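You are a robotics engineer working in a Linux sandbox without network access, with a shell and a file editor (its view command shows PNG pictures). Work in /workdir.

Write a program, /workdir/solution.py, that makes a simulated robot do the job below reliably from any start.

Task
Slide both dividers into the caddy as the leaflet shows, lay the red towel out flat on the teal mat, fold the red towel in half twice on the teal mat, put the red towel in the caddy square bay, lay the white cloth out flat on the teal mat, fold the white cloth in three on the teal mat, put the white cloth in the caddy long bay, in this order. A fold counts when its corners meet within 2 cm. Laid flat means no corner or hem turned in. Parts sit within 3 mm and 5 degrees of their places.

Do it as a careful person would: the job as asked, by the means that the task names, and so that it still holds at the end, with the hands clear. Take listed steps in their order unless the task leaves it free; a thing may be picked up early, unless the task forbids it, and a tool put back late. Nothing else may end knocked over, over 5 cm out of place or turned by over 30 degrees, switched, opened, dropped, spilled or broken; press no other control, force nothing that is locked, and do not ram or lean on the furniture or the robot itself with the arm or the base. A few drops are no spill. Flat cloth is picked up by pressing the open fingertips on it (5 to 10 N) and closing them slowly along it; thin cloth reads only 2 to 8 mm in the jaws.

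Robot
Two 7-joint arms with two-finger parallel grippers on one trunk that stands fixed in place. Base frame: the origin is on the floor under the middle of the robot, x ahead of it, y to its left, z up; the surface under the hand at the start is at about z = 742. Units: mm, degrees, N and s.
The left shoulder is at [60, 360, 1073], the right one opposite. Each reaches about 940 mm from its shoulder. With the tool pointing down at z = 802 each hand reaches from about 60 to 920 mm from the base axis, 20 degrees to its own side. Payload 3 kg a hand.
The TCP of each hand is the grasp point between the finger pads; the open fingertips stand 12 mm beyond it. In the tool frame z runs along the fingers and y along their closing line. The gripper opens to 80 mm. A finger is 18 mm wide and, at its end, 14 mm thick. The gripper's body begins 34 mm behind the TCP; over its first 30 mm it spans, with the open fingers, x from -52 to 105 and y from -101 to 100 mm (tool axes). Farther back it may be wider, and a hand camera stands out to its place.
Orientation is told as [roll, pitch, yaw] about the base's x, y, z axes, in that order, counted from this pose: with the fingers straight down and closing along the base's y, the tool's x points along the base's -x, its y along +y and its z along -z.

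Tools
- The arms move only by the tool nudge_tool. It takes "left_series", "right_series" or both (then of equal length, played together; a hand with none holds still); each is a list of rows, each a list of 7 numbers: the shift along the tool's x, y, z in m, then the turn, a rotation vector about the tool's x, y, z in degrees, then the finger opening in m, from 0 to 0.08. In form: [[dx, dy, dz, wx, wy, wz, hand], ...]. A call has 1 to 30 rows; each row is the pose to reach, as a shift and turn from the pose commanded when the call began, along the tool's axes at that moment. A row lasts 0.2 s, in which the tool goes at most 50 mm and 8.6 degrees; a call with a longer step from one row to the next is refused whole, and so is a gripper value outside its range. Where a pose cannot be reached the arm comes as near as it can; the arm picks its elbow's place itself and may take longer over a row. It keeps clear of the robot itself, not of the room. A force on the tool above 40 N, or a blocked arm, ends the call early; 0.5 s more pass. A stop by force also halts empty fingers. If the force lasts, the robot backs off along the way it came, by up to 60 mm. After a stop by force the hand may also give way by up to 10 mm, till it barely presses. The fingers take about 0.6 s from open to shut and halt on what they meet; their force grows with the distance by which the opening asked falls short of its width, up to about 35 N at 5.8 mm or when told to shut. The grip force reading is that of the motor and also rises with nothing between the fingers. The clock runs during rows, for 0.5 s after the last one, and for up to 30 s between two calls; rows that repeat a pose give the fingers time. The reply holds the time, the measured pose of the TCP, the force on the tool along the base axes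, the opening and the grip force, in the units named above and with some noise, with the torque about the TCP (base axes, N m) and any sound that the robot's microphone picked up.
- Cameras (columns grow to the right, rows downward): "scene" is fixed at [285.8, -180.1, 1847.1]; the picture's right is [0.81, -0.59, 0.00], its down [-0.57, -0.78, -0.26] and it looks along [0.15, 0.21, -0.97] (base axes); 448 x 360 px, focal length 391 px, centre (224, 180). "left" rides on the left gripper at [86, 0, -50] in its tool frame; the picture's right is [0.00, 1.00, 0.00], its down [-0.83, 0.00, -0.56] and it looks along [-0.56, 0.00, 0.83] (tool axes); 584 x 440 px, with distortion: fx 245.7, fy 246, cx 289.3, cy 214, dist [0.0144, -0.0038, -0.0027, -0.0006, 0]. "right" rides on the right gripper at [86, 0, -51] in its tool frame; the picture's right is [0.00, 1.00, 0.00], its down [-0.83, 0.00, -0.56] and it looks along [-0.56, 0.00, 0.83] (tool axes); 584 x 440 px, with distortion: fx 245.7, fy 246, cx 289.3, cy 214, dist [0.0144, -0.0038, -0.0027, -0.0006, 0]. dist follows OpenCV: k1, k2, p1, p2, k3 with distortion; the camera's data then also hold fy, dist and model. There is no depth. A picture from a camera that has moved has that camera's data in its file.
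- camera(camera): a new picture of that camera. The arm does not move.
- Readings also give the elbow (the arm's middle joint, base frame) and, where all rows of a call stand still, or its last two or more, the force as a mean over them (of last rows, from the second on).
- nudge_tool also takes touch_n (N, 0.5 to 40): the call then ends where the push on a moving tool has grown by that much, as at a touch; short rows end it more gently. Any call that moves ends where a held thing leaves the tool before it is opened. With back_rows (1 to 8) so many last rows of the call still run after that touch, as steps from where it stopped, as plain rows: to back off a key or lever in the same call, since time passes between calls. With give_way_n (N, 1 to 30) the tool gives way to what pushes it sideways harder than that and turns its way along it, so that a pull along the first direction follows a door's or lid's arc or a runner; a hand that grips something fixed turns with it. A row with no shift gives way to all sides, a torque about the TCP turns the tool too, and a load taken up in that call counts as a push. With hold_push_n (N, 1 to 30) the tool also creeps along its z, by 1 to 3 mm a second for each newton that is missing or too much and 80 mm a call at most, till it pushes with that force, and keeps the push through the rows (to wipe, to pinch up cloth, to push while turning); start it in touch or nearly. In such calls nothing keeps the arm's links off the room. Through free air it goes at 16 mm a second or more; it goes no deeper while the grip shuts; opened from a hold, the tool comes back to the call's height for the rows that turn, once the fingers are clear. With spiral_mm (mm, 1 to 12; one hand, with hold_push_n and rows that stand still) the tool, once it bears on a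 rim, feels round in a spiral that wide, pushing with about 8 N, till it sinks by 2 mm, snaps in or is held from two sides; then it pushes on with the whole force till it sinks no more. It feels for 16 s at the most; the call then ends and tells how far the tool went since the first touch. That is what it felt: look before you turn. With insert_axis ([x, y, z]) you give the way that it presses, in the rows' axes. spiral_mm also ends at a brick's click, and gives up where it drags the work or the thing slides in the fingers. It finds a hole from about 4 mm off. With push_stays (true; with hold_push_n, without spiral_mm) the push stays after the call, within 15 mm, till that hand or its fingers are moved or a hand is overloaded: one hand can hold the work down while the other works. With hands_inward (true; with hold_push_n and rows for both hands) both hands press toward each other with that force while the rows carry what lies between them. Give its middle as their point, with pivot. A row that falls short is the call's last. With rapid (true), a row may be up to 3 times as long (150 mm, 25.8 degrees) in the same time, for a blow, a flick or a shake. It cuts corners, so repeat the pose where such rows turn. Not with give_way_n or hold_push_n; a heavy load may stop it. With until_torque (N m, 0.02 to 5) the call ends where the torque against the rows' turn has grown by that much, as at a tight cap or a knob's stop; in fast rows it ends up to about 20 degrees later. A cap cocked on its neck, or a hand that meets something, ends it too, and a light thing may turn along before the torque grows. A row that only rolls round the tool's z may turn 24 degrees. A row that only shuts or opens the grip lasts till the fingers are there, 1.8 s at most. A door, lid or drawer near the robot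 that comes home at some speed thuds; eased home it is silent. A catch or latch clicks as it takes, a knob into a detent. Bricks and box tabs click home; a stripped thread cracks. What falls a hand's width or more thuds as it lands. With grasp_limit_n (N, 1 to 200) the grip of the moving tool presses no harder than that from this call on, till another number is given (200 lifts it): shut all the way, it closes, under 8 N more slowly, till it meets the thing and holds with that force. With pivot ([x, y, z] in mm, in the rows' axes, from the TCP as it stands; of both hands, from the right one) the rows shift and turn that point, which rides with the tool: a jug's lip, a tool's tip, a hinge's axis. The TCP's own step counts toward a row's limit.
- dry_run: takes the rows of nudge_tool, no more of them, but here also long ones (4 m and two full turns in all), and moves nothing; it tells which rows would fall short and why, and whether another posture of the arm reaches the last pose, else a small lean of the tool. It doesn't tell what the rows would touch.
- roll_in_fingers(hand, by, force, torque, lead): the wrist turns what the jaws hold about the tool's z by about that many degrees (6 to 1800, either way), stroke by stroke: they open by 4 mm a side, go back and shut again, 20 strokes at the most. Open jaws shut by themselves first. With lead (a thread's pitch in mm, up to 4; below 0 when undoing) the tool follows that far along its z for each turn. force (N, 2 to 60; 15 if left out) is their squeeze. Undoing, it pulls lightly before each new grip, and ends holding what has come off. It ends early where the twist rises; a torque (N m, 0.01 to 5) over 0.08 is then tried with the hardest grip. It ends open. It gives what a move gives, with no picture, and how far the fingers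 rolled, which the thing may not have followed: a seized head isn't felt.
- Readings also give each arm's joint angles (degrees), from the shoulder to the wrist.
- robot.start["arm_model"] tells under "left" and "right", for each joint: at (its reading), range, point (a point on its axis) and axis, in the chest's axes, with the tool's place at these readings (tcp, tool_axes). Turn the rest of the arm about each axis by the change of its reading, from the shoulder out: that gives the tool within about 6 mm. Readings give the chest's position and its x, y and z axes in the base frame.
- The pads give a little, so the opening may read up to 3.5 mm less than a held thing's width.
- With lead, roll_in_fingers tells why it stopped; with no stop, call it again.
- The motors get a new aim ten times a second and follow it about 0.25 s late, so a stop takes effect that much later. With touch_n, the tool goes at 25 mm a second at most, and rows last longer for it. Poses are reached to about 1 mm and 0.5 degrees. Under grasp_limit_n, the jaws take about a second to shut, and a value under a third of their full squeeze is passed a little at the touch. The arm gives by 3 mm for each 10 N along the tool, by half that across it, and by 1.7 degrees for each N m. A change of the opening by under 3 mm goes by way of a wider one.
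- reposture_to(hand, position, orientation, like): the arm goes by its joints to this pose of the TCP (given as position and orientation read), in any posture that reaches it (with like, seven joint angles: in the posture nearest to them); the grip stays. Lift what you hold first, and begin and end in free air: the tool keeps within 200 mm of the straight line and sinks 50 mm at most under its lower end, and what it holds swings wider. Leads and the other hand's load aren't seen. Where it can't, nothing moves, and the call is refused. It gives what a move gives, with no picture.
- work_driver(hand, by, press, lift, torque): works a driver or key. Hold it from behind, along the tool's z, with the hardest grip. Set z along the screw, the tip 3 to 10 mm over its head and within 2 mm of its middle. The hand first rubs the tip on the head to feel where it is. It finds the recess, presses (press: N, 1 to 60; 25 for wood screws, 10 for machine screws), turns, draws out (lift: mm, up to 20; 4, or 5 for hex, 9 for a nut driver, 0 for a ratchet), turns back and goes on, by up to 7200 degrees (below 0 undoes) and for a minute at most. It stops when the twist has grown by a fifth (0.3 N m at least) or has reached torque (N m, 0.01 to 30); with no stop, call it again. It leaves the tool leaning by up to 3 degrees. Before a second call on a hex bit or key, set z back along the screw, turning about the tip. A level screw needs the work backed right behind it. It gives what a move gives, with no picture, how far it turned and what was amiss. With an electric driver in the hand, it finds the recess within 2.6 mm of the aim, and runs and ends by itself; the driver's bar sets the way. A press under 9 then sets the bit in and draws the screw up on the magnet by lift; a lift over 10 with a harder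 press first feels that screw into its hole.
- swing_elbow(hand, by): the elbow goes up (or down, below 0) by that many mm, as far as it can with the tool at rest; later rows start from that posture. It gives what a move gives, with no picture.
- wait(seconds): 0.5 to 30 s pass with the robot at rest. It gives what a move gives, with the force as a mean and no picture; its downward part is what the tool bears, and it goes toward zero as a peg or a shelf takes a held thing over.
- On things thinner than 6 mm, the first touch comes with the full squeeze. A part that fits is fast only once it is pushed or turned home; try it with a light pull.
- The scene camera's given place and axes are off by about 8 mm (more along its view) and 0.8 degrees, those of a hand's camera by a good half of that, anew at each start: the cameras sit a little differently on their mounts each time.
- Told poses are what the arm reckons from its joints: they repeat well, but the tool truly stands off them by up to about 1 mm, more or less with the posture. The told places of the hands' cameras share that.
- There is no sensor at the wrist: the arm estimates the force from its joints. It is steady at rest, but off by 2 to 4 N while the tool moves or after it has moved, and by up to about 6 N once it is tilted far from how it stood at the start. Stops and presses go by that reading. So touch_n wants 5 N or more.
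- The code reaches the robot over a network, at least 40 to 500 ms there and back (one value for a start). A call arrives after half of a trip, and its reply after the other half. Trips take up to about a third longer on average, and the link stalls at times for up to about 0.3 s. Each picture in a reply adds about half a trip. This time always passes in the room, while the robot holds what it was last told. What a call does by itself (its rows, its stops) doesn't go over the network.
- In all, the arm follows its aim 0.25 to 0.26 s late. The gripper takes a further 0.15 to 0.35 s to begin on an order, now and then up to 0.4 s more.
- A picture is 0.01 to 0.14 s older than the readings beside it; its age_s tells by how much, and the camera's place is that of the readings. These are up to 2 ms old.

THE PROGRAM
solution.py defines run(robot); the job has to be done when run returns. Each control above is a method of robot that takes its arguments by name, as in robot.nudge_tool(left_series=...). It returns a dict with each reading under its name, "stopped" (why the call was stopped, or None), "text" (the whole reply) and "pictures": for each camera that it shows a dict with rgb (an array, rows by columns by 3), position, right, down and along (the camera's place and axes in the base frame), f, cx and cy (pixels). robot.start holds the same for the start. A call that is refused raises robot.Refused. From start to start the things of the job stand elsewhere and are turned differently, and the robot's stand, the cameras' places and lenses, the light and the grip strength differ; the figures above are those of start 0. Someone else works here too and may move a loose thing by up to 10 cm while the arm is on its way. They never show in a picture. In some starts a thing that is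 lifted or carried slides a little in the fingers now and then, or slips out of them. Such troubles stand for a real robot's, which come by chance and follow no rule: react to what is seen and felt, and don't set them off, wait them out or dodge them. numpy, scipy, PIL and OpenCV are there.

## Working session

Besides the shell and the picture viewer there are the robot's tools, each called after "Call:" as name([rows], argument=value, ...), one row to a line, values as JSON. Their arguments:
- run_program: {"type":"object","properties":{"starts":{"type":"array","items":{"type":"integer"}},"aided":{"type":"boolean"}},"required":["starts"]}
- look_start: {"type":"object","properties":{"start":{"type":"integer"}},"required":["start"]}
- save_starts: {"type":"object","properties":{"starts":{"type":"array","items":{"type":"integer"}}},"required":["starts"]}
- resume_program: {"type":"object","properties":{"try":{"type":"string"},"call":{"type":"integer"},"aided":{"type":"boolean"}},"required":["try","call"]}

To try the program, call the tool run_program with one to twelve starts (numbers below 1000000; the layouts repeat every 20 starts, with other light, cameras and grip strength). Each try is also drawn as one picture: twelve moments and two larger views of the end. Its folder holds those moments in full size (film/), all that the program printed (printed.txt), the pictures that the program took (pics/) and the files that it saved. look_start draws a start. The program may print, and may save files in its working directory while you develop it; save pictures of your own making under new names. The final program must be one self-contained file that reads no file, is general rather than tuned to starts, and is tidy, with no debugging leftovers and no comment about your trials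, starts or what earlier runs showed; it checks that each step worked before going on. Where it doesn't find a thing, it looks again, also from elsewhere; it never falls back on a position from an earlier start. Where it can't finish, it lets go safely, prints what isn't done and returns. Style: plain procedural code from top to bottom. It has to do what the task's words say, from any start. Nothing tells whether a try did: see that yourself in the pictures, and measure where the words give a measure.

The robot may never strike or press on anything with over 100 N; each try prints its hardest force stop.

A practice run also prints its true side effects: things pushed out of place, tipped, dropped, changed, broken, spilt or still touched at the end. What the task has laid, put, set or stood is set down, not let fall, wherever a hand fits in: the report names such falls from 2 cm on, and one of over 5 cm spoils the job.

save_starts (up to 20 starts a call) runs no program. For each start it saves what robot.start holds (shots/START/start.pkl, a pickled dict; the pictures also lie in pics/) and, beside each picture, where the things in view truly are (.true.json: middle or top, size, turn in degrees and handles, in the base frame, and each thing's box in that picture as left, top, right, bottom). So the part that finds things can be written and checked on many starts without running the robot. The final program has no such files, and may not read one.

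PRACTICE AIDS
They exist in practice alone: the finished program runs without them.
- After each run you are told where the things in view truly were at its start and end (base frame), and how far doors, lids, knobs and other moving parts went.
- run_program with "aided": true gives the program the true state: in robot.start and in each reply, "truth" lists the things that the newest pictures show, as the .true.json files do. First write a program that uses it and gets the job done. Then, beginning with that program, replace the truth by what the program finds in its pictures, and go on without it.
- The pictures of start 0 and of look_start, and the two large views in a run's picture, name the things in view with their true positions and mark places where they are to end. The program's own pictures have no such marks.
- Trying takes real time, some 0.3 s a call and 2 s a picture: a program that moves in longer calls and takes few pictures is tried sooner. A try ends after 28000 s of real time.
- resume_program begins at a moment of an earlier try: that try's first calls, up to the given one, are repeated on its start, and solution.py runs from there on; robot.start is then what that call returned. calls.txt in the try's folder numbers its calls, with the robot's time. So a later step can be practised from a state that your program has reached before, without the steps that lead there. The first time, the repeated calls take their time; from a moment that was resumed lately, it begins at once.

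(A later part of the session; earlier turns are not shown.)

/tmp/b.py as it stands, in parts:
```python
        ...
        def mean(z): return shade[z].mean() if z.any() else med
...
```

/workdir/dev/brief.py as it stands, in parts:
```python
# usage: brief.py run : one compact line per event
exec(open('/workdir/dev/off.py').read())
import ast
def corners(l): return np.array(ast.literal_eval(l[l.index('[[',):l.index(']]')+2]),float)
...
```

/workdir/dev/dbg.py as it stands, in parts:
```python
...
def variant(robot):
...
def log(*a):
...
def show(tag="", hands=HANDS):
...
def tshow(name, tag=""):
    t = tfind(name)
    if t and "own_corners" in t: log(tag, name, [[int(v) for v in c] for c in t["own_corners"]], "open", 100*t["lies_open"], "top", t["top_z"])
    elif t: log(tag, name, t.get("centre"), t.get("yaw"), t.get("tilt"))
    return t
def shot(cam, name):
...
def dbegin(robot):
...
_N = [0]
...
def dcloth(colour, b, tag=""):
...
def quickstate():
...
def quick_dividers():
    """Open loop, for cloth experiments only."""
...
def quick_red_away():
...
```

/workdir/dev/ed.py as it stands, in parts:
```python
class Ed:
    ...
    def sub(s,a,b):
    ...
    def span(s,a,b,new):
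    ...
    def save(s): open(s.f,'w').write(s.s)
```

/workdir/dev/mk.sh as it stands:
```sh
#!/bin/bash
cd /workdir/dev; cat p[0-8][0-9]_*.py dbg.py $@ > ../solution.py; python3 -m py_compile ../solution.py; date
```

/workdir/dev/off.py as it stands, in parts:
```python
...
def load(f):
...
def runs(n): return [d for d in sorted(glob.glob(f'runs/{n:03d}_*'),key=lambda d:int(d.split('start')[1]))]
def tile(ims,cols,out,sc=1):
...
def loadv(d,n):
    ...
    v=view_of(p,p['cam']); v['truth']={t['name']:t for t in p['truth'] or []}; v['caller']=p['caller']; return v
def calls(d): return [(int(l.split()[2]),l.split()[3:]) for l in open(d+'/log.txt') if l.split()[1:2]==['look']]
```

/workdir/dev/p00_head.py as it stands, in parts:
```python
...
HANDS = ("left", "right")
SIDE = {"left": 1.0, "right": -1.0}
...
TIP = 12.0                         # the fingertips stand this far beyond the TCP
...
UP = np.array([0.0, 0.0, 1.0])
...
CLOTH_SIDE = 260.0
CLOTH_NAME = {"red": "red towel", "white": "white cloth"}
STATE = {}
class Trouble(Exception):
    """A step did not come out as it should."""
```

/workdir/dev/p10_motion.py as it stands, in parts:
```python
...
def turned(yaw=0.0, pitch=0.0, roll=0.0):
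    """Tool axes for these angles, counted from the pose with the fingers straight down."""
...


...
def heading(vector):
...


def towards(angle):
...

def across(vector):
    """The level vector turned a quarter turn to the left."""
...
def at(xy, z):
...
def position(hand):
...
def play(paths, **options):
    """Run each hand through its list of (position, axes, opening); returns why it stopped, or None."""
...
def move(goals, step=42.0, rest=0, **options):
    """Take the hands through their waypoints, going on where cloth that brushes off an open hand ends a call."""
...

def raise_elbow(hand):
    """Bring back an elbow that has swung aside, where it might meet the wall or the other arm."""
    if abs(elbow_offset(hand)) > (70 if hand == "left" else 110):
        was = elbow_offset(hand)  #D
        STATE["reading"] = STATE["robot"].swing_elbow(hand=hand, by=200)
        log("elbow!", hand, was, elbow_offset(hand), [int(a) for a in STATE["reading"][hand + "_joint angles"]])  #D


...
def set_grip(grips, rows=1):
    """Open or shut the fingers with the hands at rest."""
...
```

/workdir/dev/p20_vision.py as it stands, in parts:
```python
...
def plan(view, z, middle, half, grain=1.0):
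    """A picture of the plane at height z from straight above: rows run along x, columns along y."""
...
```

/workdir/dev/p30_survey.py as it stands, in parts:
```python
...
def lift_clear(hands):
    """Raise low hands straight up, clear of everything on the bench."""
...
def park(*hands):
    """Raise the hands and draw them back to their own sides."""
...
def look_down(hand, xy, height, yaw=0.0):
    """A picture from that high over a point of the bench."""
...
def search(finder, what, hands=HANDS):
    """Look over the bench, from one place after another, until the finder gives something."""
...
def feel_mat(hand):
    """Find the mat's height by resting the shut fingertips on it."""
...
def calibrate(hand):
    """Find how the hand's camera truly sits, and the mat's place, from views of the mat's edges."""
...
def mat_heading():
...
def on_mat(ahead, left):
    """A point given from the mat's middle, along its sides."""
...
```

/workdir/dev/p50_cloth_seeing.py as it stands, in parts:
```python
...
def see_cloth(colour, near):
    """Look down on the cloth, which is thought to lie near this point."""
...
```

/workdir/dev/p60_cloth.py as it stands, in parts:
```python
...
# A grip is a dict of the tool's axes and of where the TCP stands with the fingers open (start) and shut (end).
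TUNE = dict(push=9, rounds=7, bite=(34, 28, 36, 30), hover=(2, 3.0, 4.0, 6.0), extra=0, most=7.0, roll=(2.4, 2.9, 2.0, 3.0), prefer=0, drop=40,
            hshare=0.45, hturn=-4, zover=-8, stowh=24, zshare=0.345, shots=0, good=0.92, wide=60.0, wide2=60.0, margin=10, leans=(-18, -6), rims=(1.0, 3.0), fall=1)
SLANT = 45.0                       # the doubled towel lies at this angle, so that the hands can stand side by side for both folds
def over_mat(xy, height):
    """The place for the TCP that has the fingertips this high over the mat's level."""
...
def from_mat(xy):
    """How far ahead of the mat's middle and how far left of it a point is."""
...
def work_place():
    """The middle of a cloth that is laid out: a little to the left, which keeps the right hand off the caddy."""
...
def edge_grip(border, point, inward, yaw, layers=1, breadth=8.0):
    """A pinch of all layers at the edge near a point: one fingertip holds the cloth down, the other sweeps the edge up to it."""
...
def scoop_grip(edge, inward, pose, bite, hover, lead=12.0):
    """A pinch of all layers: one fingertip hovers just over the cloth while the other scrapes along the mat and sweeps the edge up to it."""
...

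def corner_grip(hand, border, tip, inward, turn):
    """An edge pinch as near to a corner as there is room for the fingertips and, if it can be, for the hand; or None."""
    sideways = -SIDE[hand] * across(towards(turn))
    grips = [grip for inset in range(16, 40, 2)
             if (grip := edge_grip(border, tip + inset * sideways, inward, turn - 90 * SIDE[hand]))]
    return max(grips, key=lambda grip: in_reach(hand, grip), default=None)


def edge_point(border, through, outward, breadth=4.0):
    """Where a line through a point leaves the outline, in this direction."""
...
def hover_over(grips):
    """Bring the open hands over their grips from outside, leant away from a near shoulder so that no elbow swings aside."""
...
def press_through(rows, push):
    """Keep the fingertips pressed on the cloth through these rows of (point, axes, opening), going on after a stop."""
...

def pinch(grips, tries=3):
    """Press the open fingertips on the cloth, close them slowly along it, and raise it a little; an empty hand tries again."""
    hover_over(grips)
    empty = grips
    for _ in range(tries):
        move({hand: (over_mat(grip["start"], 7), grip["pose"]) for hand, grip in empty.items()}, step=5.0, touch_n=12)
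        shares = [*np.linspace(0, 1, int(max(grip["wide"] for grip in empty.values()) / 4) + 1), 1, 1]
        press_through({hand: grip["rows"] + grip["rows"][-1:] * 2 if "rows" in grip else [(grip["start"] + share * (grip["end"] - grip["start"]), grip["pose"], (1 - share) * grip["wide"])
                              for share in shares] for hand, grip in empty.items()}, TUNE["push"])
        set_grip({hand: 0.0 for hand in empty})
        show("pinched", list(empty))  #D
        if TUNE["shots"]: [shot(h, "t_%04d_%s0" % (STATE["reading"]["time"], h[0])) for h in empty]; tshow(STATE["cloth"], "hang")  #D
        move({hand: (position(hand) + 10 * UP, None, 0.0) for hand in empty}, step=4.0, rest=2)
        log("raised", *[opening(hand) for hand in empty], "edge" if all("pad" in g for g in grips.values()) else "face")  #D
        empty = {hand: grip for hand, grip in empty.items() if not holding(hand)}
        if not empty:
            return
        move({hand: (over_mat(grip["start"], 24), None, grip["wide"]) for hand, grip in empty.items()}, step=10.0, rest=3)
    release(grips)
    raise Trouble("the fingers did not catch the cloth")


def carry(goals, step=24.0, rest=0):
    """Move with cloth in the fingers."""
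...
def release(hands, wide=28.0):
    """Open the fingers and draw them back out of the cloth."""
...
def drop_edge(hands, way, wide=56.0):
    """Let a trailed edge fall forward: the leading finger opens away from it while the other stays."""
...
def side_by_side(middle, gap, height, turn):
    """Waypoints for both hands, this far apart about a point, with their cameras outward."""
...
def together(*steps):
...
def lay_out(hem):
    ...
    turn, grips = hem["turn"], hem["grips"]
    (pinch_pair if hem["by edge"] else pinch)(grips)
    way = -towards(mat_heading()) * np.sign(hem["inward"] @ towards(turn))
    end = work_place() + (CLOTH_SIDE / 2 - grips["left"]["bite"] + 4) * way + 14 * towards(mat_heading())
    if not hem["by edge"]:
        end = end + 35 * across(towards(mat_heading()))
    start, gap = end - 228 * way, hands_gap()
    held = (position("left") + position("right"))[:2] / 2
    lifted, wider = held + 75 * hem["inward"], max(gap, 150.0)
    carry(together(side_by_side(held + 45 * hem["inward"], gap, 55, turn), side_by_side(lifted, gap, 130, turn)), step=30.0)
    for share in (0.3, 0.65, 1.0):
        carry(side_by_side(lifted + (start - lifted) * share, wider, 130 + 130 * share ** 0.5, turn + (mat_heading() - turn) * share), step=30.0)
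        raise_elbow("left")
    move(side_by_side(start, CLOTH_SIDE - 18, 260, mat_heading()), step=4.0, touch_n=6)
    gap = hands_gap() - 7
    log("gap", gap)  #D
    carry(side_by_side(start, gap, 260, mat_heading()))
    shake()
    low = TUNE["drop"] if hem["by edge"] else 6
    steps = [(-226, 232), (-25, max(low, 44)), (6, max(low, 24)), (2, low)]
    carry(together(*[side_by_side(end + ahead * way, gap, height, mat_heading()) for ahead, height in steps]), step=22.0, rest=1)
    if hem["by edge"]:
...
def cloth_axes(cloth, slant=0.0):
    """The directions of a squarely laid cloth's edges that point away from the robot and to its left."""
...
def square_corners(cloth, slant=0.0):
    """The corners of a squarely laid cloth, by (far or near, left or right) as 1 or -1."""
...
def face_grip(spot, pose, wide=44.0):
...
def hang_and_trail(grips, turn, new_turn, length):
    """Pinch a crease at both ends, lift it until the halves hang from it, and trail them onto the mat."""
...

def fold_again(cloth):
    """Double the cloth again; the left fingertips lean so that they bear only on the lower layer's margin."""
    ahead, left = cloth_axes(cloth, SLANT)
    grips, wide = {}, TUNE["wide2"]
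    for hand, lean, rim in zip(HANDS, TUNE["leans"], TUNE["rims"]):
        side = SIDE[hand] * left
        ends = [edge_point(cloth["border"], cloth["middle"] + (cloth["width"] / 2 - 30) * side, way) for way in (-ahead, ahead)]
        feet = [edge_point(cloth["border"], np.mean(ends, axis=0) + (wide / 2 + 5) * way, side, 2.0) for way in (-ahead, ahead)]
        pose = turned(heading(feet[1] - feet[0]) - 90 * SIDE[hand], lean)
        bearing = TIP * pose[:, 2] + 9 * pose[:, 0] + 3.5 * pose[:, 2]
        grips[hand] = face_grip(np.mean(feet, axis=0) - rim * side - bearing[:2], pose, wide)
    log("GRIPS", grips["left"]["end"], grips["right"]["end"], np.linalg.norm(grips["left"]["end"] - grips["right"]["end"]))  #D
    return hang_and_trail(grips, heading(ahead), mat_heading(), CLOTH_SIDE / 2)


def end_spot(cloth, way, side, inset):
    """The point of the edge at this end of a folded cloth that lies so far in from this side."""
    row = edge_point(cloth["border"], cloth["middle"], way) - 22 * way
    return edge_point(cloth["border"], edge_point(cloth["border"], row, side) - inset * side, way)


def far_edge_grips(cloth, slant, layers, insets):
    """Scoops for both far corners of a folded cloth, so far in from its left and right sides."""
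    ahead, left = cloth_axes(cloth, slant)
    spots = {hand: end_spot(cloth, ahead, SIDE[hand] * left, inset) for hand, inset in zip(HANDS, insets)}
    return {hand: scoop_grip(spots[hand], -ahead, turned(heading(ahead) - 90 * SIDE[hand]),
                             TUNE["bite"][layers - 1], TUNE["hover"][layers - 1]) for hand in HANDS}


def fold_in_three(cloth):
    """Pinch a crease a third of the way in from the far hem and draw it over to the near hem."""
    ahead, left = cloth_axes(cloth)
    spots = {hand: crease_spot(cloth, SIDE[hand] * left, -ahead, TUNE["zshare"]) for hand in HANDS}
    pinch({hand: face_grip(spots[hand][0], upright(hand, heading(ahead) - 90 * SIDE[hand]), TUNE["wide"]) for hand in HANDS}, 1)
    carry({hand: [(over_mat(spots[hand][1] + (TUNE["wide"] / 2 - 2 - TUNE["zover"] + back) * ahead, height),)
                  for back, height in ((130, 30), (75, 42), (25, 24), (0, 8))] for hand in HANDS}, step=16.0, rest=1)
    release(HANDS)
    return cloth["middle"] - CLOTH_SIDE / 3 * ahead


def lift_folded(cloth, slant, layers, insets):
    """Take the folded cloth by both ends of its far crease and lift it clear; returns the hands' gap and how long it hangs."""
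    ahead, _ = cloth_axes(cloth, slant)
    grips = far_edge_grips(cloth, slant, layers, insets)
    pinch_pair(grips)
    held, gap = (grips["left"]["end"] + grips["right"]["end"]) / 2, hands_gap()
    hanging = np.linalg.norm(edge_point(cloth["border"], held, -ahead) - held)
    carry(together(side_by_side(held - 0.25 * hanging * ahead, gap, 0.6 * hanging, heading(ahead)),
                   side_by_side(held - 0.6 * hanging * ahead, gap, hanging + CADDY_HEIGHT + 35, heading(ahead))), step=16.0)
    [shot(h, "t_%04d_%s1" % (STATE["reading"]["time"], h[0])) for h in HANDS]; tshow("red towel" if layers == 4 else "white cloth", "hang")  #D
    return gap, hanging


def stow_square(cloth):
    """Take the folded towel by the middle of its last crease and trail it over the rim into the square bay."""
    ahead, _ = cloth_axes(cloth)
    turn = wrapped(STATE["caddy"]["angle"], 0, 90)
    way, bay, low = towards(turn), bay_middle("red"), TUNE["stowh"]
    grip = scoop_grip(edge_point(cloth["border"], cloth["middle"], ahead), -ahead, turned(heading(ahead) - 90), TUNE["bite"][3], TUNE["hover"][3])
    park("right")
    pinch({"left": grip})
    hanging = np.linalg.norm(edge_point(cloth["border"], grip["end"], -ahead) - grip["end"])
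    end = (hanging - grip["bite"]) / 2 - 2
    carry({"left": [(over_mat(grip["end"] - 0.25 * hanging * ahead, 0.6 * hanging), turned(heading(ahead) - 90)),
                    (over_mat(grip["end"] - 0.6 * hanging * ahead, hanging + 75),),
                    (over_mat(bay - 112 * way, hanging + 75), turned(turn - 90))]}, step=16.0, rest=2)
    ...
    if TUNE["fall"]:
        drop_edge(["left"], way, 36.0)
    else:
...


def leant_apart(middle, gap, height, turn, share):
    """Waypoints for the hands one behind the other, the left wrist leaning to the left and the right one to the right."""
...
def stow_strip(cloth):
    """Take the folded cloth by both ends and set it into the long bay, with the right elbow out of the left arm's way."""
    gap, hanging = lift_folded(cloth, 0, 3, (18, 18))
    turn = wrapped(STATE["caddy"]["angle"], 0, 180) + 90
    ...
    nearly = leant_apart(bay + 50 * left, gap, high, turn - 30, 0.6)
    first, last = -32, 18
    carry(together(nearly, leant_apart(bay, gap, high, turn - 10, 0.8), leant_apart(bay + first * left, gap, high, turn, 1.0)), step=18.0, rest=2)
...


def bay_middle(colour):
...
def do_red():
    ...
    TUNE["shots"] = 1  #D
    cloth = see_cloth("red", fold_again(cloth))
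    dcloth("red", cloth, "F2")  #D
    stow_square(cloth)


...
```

```bash
cd /workdir/dev; cp p60_cloth.py old_p60_j.txt
cat ed.py; python3 - <<'E'
from ed import Ed
e=Ed('p60_cloth.py')
e.sub('wide=60.0, wide2=60.0, margin=10, leans=(-18, -6), rims=(1.0, 3.0), fall=1)','wide=44.0, wide2=44.0, margin=0, leans=(0, -13), rims=(5.0, 3.0), fall=1,\n            mode="one", slide=12, steady=0, tip=0, sink=2.7)')
e.sub('''        move({hand: (over_mat(grip["start"], 7), grip["pose"]) for hand, grip in empty.items()}, step=5.0, touch_n=12)
        shares = [*np.linspace(0, 1, int(max(grip["wide"] for grip in empty.values()) / 4) + 1), 1, 1]
        press_through({hand: grip["rows"] + grip["rows"][-1:] * 2 if "rows" in grip else [(grip["start"] + share * (grip["end"] - grip["start"]), grip["pose"], (1 - share) * grip["wide"])
                              for share in shares] for hand, grip in empty.items()}, TUNE["push"])
''','''        move({hand: (over_mat(grip["start"], 7), grip["pose"]) for hand, grip in empty.items()}, step=5.0, touch_n=12)
        shares = [*np.linspace(0, 1, int(max(grip["wide"] for grip in empty.values()) / 4) + 1), 1, 1]
        rows = {hand: grip["rows"] + grip["rows"][-1:] * 2 if "rows" in grip else [(grip["start"] + share * (grip["end"] - grip["start"]), grip["pose"], (1 - share) * grip["wide"])
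                              for share in shares] for hand, grip in empty.items()}
        if TUNE["steady"]:
            press_steady(rows, {hand: grip.get("thick", 1.0) for hand, grip in empty.items()})
        else:
            press_through(rows, TUNE["push"])
''')
e.sub('''def pinch(grips, tries=3):''','''def press_steady(rows, thick):
    """Press the fingertips on the cloth by aiming them a little under it, and go through these rows of (point, axes, opening)."""
    for _ in range(5):
        paths = {}
        for hand, each in rows.items():
            pose = each[0][1]
            low = STATE["mat"]["z"] + thick[hand] - TUNE["sink"] - TIP * pose[2, 2] + 7 * abs(pose[2, 0])
            heights = [*np.linspace(position(hand)[2], low, 6)[1:]] + [low] * (len(each) + 1)
            paths[hand] = [(at(xy, z), pose, grip) for (xy, pose, grip), z in zip(each[:1] * 6 + each, heights)]
        why = play(paths)
        if not why:
            return
        show("JOLT", list(rows))  #D
        row = re.search(r"row (\\d+)", why)
        done = max(int(row.group(1)) - 8, 0) if row else 0
        rows = {hand: each[min(done, len(each) - 1):] for hand, each in rows.items()}


def pinch(grips, tries=3):''')
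e.span('''    lifted, wider = held + 75''','''    move(side_by_side(start, CLOTH_SIDE - 18''','''    lifted, wider = held + 55 * hem["inward"], max(gap, 150.0)
    centred = on_mat(from_mat(lifted)[0], from_mat(start)[1])
    carry(together(side_by_side(held + 35 * hem["inward"], gap, 55, turn), side_by_side(lifted, gap, 130, turn)), step=30.0)
    for middle, height, share in (((lifted + centred) / 2, 200, 0.4), (centred, 240, 0.8), ((centred + start) / 2, 260, 1.0), (start, 260, 1.0)):
        raise_elbow("left", 45)
        carry(side_by_side(middle, wider, height, turn + (mat_heading() - turn) * share), step=30.0)
    raise_elbow("left")
''')
e.span('''def fold_again(cloth):''','''def end_spot(''','''def crease_middle(cloth, side, ahead, wide):
    """Where two open fingertips come on the long edge on this side, halfway along the doubled cloth."""
    ends = [edge_point(cloth["border"], cloth["middle"] + (cloth["width"] / 2 - 30) * side, way) for way in (-ahead, ahead)]
    return [edge_point(cloth["border"], np.mean(ends, axis=0) + (wide / 2 + 5) * way, side, 2.0) for way in (-ahead, ahead)]


def edge_face_grip(hand, cloth, lean, rim):
    ahead, left = cloth_axes(cloth, SLANT)
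    side, wide = SIDE[hand] * left, TUNE["wide2"]
    feet = crease_middle(cloth, side, ahead, wide)
    pose = turned(heading(feet[1] - feet[0] if hand == "left" else ahead) - 90 * SIDE[hand], lean)
    if hand == "left" and lean >= 0:
        return dict(face_grip(np.mean(feet, axis=0) + (9 - rim) * side - TIP * pose[:2, 2], pose, wide), thick=1.0)
    return dict(face_grip(np.mean(feet, axis=0) - rim * side - (TIP * pose[:, 2] + 9 * pose[:, 0])[:2], pose, wide), thick=1.0 if hand == "left" else 2.2)


def bare_margin(cloth):
    """Slide the upper layer back a little, so that a margin of the lower one shows."""
    _, left = cloth_axes(cloth, SLANT)
    grip = edge_face_grip("right", cloth, 0, 30)
    park("left")
    hover_over({"right": grip})
    move({"right": (over_mat(grip["start"], 7), grip["pose"])}, step=5.0, touch_n=12)
    press_through({"right": [(grip["start"] - share * TUNE["slide"] * left, grip["pose"], grip["wide"]) for share in (0, 0.2, 0.4, 0.6, 0.8, 1, 1, 1)]}, 5.0)
    lift_clear(["right"])
    return cloth["middle"]


def fold_again(cloth):
    """Double the cloth again; the left fingertips bear only on the lower layer's margin."""
    ahead, left = cloth_axes(cloth, SLANT)
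    if TUNE["mode"] == "two":
        cloth = see_cloth("red", bare_margin(cloth))
        dcloth("red", cloth, "F1")  #D
        grips = {hand: edge_face_grip(hand, cloth, lean, rim) for hand, lean, rim in zip(HANDS, TUNE["leans"], TUNE["rims"])}
        log("GRIPS", grips["left"]["end"], grips["right"]["end"], np.linalg.norm(grips["left"]["end"] - grips["right"]["end"]))  #D
        return hang_and_trail(grips, heading(ahead), mat_heading(), CLOTH_SIDE / 2)
    grip = edge_face_grip("right", cloth, TUNE["leans"][1], TUNE["rims"][1])
    park("left")
    pinch({"right": grip}, 1)
    way = towards(mat_heading())
    pose, end = turned(mat_heading() + 90, TUNE["tip"]), work_place() + 70 * way - 40 * across(way)
    carry({"right": [(over_mat(grip["end"] + 10 * left, 70),), (over_mat(grip["end"] + 45 * left, 150), turned(heading(ahead) + 90, TUNE["tip"])),
                     (over_mat(end - 175 * way, 195), pose)]}, step=18.0, rest=2)
    shot("right", "t_%04d_r2" % STATE["reading"]["time"]); tshow(STATE["cloth"], "hang"); show("at", ["right"])  #D
    carry({"right": [(over_mat(end - 90 * way, 95),), (over_mat(end - 20 * way, 18), turned(mat_heading() + 90)), (over_mat(end, 7),)]}, step=18.0, rest=1)
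    release(["right"])
    return work_place()


''')
e.sub('''    return {hand: scoop_grip(spots[hand], -ahead, turned(heading(ahead) - 90 * SIDE[hand]),
                             TUNE["bite"][layers - 1], TUNE["hover"][layers - 1]) for hand in HANDS}''','''    grips = {hand: edge_grip(cloth["border"], spots[hand], -ahead, heading(ahead) - 90 * SIDE[hand], layers) for hand in HANDS}
    if not all(grips.values()):
        raise Trouble("the folded cloth has an odd shape")
    return grips''')
e.save()
e=Ed('p10_motion.py')
e.sub('def raise_elbow(hand):','def raise_elbow(hand, limit=70):')
e.sub('(70 if hand == "left" else 110)','(limit if hand == "left" else 110)')
e.save()
E
grep -n -A14 "def far_edge_grips" old_p60_g.txt; grep -n "TUNE = " -A2 old_p60_g.txt; grep -n "white=" -A2 e25.py | head; grep -n -A22 "def stow_strip" old_p60_g.txt
```

```text
class Ed:
    def __init__(s,f): s.f='/workdir/dev/'+f; s.s=open(s.f).read()
    def sub(s,a,b):
        assert s.s.count(a)==1,(s.s.count(a),a); s.s=s.s.replace(a,b)
    def span(s,a,b,new):
        assert s.s.count(a)==1,(s.s.count(a),a); i=s.s.index(a); j=s.s.index(b,i) if b else len(s.s); s.s=s.s[:i]+new+s.s[j:]
    def save(s): open(s.f,'w').write(s.s)
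384:def far_edge_grips(cloth, slant, layers):
385-    """Edge pinches for both far corners of a folded cloth."""
386-    corners, (ahead, _) = square_corners(cloth, slant), cloth_axes(cloth, slant)
387-    grips = {hand: corner_grip(hand, cloth["border"], corners[1, SIDE[hand]], -ahead, heading(ahead), layers) for hand in HANDS}
388-    if not all(grips.values()) or np.linalg.norm(grips["left"]["end"] - grips["right"]["end"]) < 92:
389-        raise Trouble("there is no room for both hands on the edge")
390-    log("GRIPS", grips["left"]["end"], grips["right"]["end"], np.linalg.norm(grips["left"]["end"] - grips["right"]["end"]))  #D
391-    return grips
392-
393-
394-def fold_again(cloth):
395-    """Take the far end of the doubled cloth by both corners and lay it on the near end."""
396-    ahead, _ = cloth_axes(cloth, SLANT)
397-    grips = far_edge_grips(cloth, SLANT, 2)
398-    pinch_pair(grips)
5:TUNE = dict(push=9, rounds=7, shake=1, bite=(34, 34, 54, 48), roll=(2.4, 2.9, 2.0, 3.0), tilt=20, over=2, prefer=0, drop=40, foldh=18,
6-            hshare=0.45, hturn=-4, zover=4, stowh=22, fall=0, zshare=1 / 3, shots=0)
7-SLANT = 45.0                       # the doubled towel lies at this angle, so that the hands can stand side by side for both folds
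460:def stow_strip(cloth):
461-    """Take the folded cloth by both ends and set it into the long bay, with the right elbow out of the left arm's way."""
462-    gap, hanging = lift_folded(cloth, 0, 3)
463-    turn = wrapped(STATE["caddy"]["angle"], 0, 180) + 90
464-    way, bay, high = towards(turn), bay_middle("white"), hanging + CADDY_HEIGHT + 40
465-    halfway = leant_apart(STATE["caddy"]["middle"] + 65 * way - 20 * towards(turn - 90), gap, high, turn - 55, 0.4)
466-    carry(halfway, step=18.0)
467-    STATE["reading"] = STATE["robot"].swing_elbow(hand="right", by=-60)
468-    nearly = leant_apart(bay + 50 * way, gap, high, turn - 30, 0.6)
469-    carry(together(nearly, leant_apart(bay, gap, high, turn - 10, 0.8), leant_apart(bay - 28 * way, gap, high, turn, 1.0)), step=18.0, rest=2)
470-    end = bay + ((hanging - TUNE["bite"][2]) / 2 + 4) * way
471-    carry(together(leant_apart(bay - 28 * way, gap, hanging + 12, turn, 1.0), leant_apart(end + 6 * way, gap, TUNE["stowh"] + 8, turn, 0.8),
472-                   leant_apart(end, gap, TUNE["stowh"] + 2, turn, 0.8)), step=10.0, rest=1)
473-    show("stow"); [shot(h, "t_%04d_%s2" % (STATE["reading"]["time"], h[0])) for h in HANDS]  #D
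474-    drop_edge(HANDS, way, 44.0)
475-    move({hand: (position(hand) + 80 * UP,) for hand in HANDS}, step=16.0)
476-    move({"left": [nearly["left"], halfway["left"]]})
477-
478-
479-def bay_middle(colour):
480-    inner = CADDY_SIZE / 2 - CADDY_WALL
481-    if colour == "red":
482-        return in_caddy(STATE["caddy"], (SHORT_SLOT - 2 - inner) / 2, (LONG_SLOT + 2 + inner) / 2)
```

```bash
cd /workdir; for s in 0 2 3 4 5 6 9 14 16; do grep "VAR white" runs/027_start$s/log.txt | cut -c1-200; grep -A1 "END" runs/027_start$s/log.txt | grep "white cloth" | cut -c1-150; done; cat > /tmp/w.py <<'E'
exec(open('/workdir/dev/off.py').read())
ims=[]
for d in runs(int(sys.argv[1])):
    row=[]
    L=[l.split() for l in open(d+'/log.txt')]
    tw=[float(l[0][1:].split('|')[0]) for l in L if l[1:3]==['VAR','white']]
    if not tw: continue
    fs=[f for f in sorted(glob.glob(d+'/t_*')) if int(f[-11:-7])>tw[0]]
    for f in [f for f in fs if f[-5] in '1'][-2:]+[f for f in fs if f[-5] in '2'][-2:]:
        im=np.array(pickle.load(open(f,'rb'))['rgb']).astype(np.float32)[100:420,129:449]; im=255*(im/255)**0.8
        im=np.clip(cv2.resize(im,(170,170),interpolation=cv2.INTER_AREA),0,255).astype(np.uint8); cv2.putText(im,d[14:]+' '+f[-6:-4],(2,12),0,0.45,(255,255,0),1); row.append(im)
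    row+=[np.zeros((170,170,3),np.uint8)]*(4-len(row))
    for i,l in enumerate(L):
      if l[1:2]==['CLOTH'] and l[3] in('F1','END') and i+1<len(L) and 'white' in L[i+1]:
        v=loadv(d,int(l[2])); txt=' '.join(l); mid=np.array(eval(txt[txt.index('[',2):txt.index(']',txt.index('[',2))+1]))
        c=plan(v,748,mid,170,1.0); im=np.clip(c['rgb']*1.1,0,255).astype(np.uint8).copy()
        for t in v['truth'].values():
            for p in t.get('own_corners',[]): cv2.circle(im,tuple(int(x) for x in ((np.array(p[:2])-c['origin']))[::-1]),2,(0,255,0))
        im=im[::-1,::-1] if l[3]=='F1' else np.rot90(im[::-1,::-1])
        row.append(im[85:255].copy())
    if len(row)>4: ims.append(np.hstack(row))
tile(ims,1,'v/a.png')
E
python3 /tmp/w.py 27
```

```text
[397|783] VAR white {'flip': 0, 'drop': 40, 'stow': 1, 'stowh': 24, 'bite': (34, 34, 48, 48)}
[726|1623]  white cloth [[380, -409, 749], [623, -409, 745], [619, -335, 772], [384, -340, 760]] open 34.0 top 772.0
[361|812] VAR white {'flip': 0, 'drop': 40, 'stow': 1, 'stowh': 24, 'bite': (34, 34, 44, 48)}
[593|1360]  white cloth [[378, -416, 745], [632, -394, 744], [629, -332, 767], [387, -340, 746]] open 33.0 top 774.0
[392|781] VAR white {'flip': 0, 'drop': 48, 'stow': 1, 'stowh': 24, 'bite': (34, 34, 48, 48)}
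[636|1395]  white cloth [[378, -418, 745], [633, -401, 745], [635, -340, 765], [386, -342, 745]] open 34.0 top 773.0
[442|1012] VAR white {'flip': 1, 'drop': 36, 'stow': -1, 'stowh': 24, 'bite': (34, 34, 48, 48)}
[723|1773]  white cloth [[383, -444, 781], [621, -410, 785], [629, -350, 745], [379, -352, 745]] open 37.0 top 786.0
[480|1071] VAR white {'flip': 0, 'drop': 40, 'stow': -1, 'stowh': 24, 'bite': (34, 34, 44, 48)}
[724|1696]  white cloth [[383, -334, 745], [635, -344, 747], [634, -441, 751], [390, -432, 760]] open 39.0 top 781.0
[443|954] VAR white {'flip': 0, 'drop': 40, 'stow': -1, 'stowh': 24, 'bite': (34, 34, 48, 48)}
[653|1458]  white cloth [[493, -253, 745], [648, -360, 750], [640, -414, 754], [389, -387, 754]] open 46.0 top 805.0
[382|798] VAR white {'flip': 0, 'drop': 48, 'stow': 1, 'stowh': 24, 'bite': (34, 34, 48, 48)}
[608|1334]  white cloth [[382, -395, 745], [634, -382, 745], [637, -329, 748], [383, -333, 746]] open 38.0 top 761.0
[350|809] VAR white {'flip': 0, 'drop': 48, 'stow': -1, 'stowh': 24, 'bite': (34, 34, 44, 48)}
[560|1327]  white cloth [[436, -384, 745], [621, -348, 764], [636, -442, 755], [396, -438, 759]] open 43.0 top 783.0
[363|766] VAR white {'flip': 1, 'drop': 36, 'stow': -1, 'stowh': 24, 'bite': (34, 34, 48, 48)}
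[635|1446]  white cloth [[364, -344, 764], [552, -291, 770], [628, -387, 762], [387, -408, 757]] open 43.0 top 826.0
```

View /workdir/v/a.png

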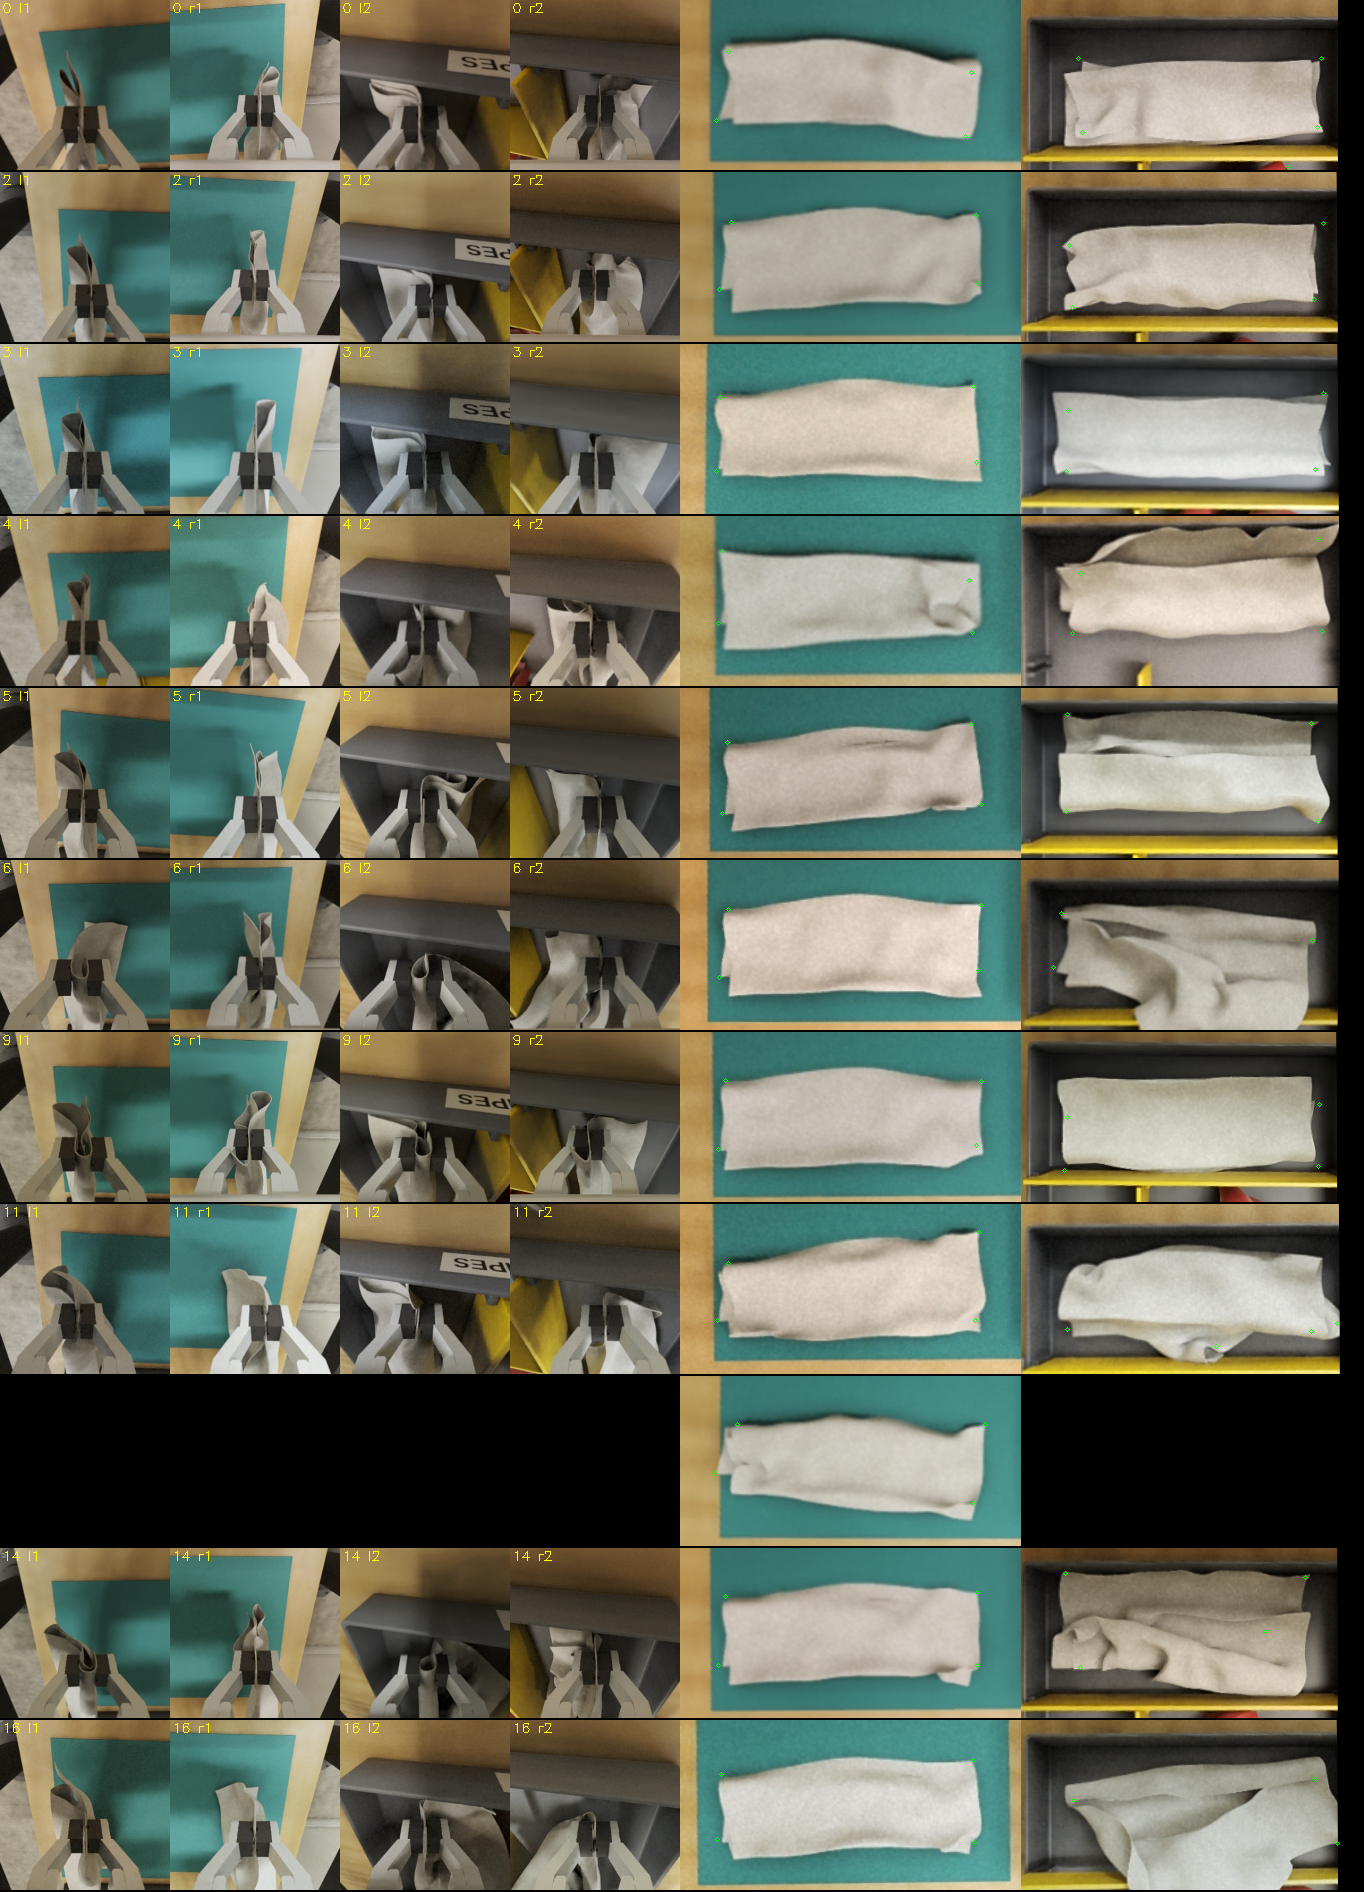

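```bash
cd /workdir/dev; python3 - <<'E'
from ed import Ed
e=Ed('p60_cloth.py')
e.span('def end_spot(','def fold_in_three(','''def far_edge_grips(cloth, layers):
    """Edge pinches for both far corners of a folded cloth."""
    corners, (ahead, _) = square_corners(cloth), cloth_axes(cloth)
    grips = {hand: corner_grip(hand, cloth["border"], corners[1, SIDE[hand]], -ahead, heading(ahead), layers) for hand in HANDS}
    if not all(grips.values()) or np.linalg.norm(grips["left"]["end"] - grips["right"]["end"]) < 170:
        raise Trouble("the folded cloth has an odd shape")
    return grips


''')
e.sub('def corner_grip(hand, border, tip, inward, turn):','def corner_grip(hand, border, tip, inward, turn, layers=1):')
e.sub('inward, turn - 90 * SIDE[hand]))]','inward, turn - 90 * SIDE[hand], layers))]')
e.sub('def lift_folded(cloth, slant, layers, insets):','def lift_folded(cloth, layers):')
e.sub('''    ahead, _ = cloth_axes(cloth, slant)
    grips = far_edge_grips(cloth, slant, layers, insets)''','''    ahead, _ = cloth_axes(cloth)
    grips = far_edge_grips(cloth, layers)''')
e.sub('lift_folded(cloth, 0, 3, (18, 18))','lift_folded(cloth, 3)')
e.span('    first, last = -32, 18','    move({hand: (position(hand) + 80 * UP,) for hand in HANDS}, step=16.0)','''    carry(together(nearly, leant_apart(bay, gap, high, turn - 10, 0.8), leant_apart(bay - 28 * left, gap, high, turn, 1.0)), step=18.0, rest=2)
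    end = bay + ((hanging - TUNE["bite"][2]) / 2 + TUNE["send"]) * left
    carry(together(leant_apart(bay - 28 * left, gap, hanging + 12, turn, 1.0), leant_apart(end + 6 * left, gap, low + 8, turn, 0.8),
                   leant_apart(end, gap, low + 2, turn, 0.8)), step=10.0, rest=1)
    show("stow"); log("hanging", hanging); [shot(h, "t_%04d_%s2" % (STATE["reading"]["time"], h[0])) for h in HANDS]  #D
    drop_edge(HANDS, left, 44.0)
''')
e.sub('sink=2.7)','sink=2.7, send=4)')
e.sub('bite=(34, 28, 36, 30)','bite=(34, 28, 46, 32)')
e.sub('''    cloth = see_cloth("red", fold_again(cloth))
    dcloth("red", cloth, "F2")  #D
''','''    cloth = see_cloth("red", fold_again(cloth))
    dcloth("red", cloth, "F2")  #D
    if TUNE["mode"] == "one": return  #D
''')
e.save()
E
cat > e29.py <<'E'
def run(robot):
    dbegin(robot); v=variant(robot)
    k=[0,2,3,5,6,9,10,11,4,12,14,16].index(v)
    quickstate()
    if k<8:
        col='red'
        var=[dict(mode='one',leans=(0,0),rims=(5,0),tip=0,steady=0),dict(mode='one',leans=(0,0),rims=(5,4),tip=-25,steady=1),
             dict(mode='one',leans=(0,0),rims=(5,0),tip=25,steady=1),dict(mode='one',leans=(0,0),rims=(5,10),tip=0,steady=1),
             dict(mode='two',leans=(0,-13),rims=(5,3),slide=10,steady=1),dict(mode='two',leans=(0,-13),rims=(5,3),slide=14,steady=0),
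             dict(mode='two',leans=(-8,-8),rims=(5,3),slide=14,steady=1),dict(mode='two',leans=(3,-14),rims=(4,6),slide=12,steady=1)][k]
        TUNE.update(prefer=1.0,rounds=5,good=0.925)
    else:
        col='white'
        var=dict(zover=[-8,-3][k%2],steady=(k//2)%2,bite=(34,28,[44,48][k%2],30))
        TUNE.update(prefer=0.0,rounds=4,good=0.925)
        try: quick_dividers()
        except Trouble as t: log('DIV',t); set_grip({'left':40.0})
        quick_red_away()
    park('right'); feel_mat('left'); calibrate('left')
    TUNE.update(var); log('VAR',col,var)
    try:
        (do_red if col=='red' else do_white)()
        if TUNE['mode']=='two' or col=='white':
            park('left'); look_down('right',bay_middle(col),300); log('CLOTH',_N[0],'END',bay_middle(col)); tshow(CLOTH_NAME[col])
    except Trouble as t:
        print('FAILED',t); log('FAILED',t); show()
E
./mk.sh e29.py; python3 undefined.py
```

```text
TUNE missing set() unused set()
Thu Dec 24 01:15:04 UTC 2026
```

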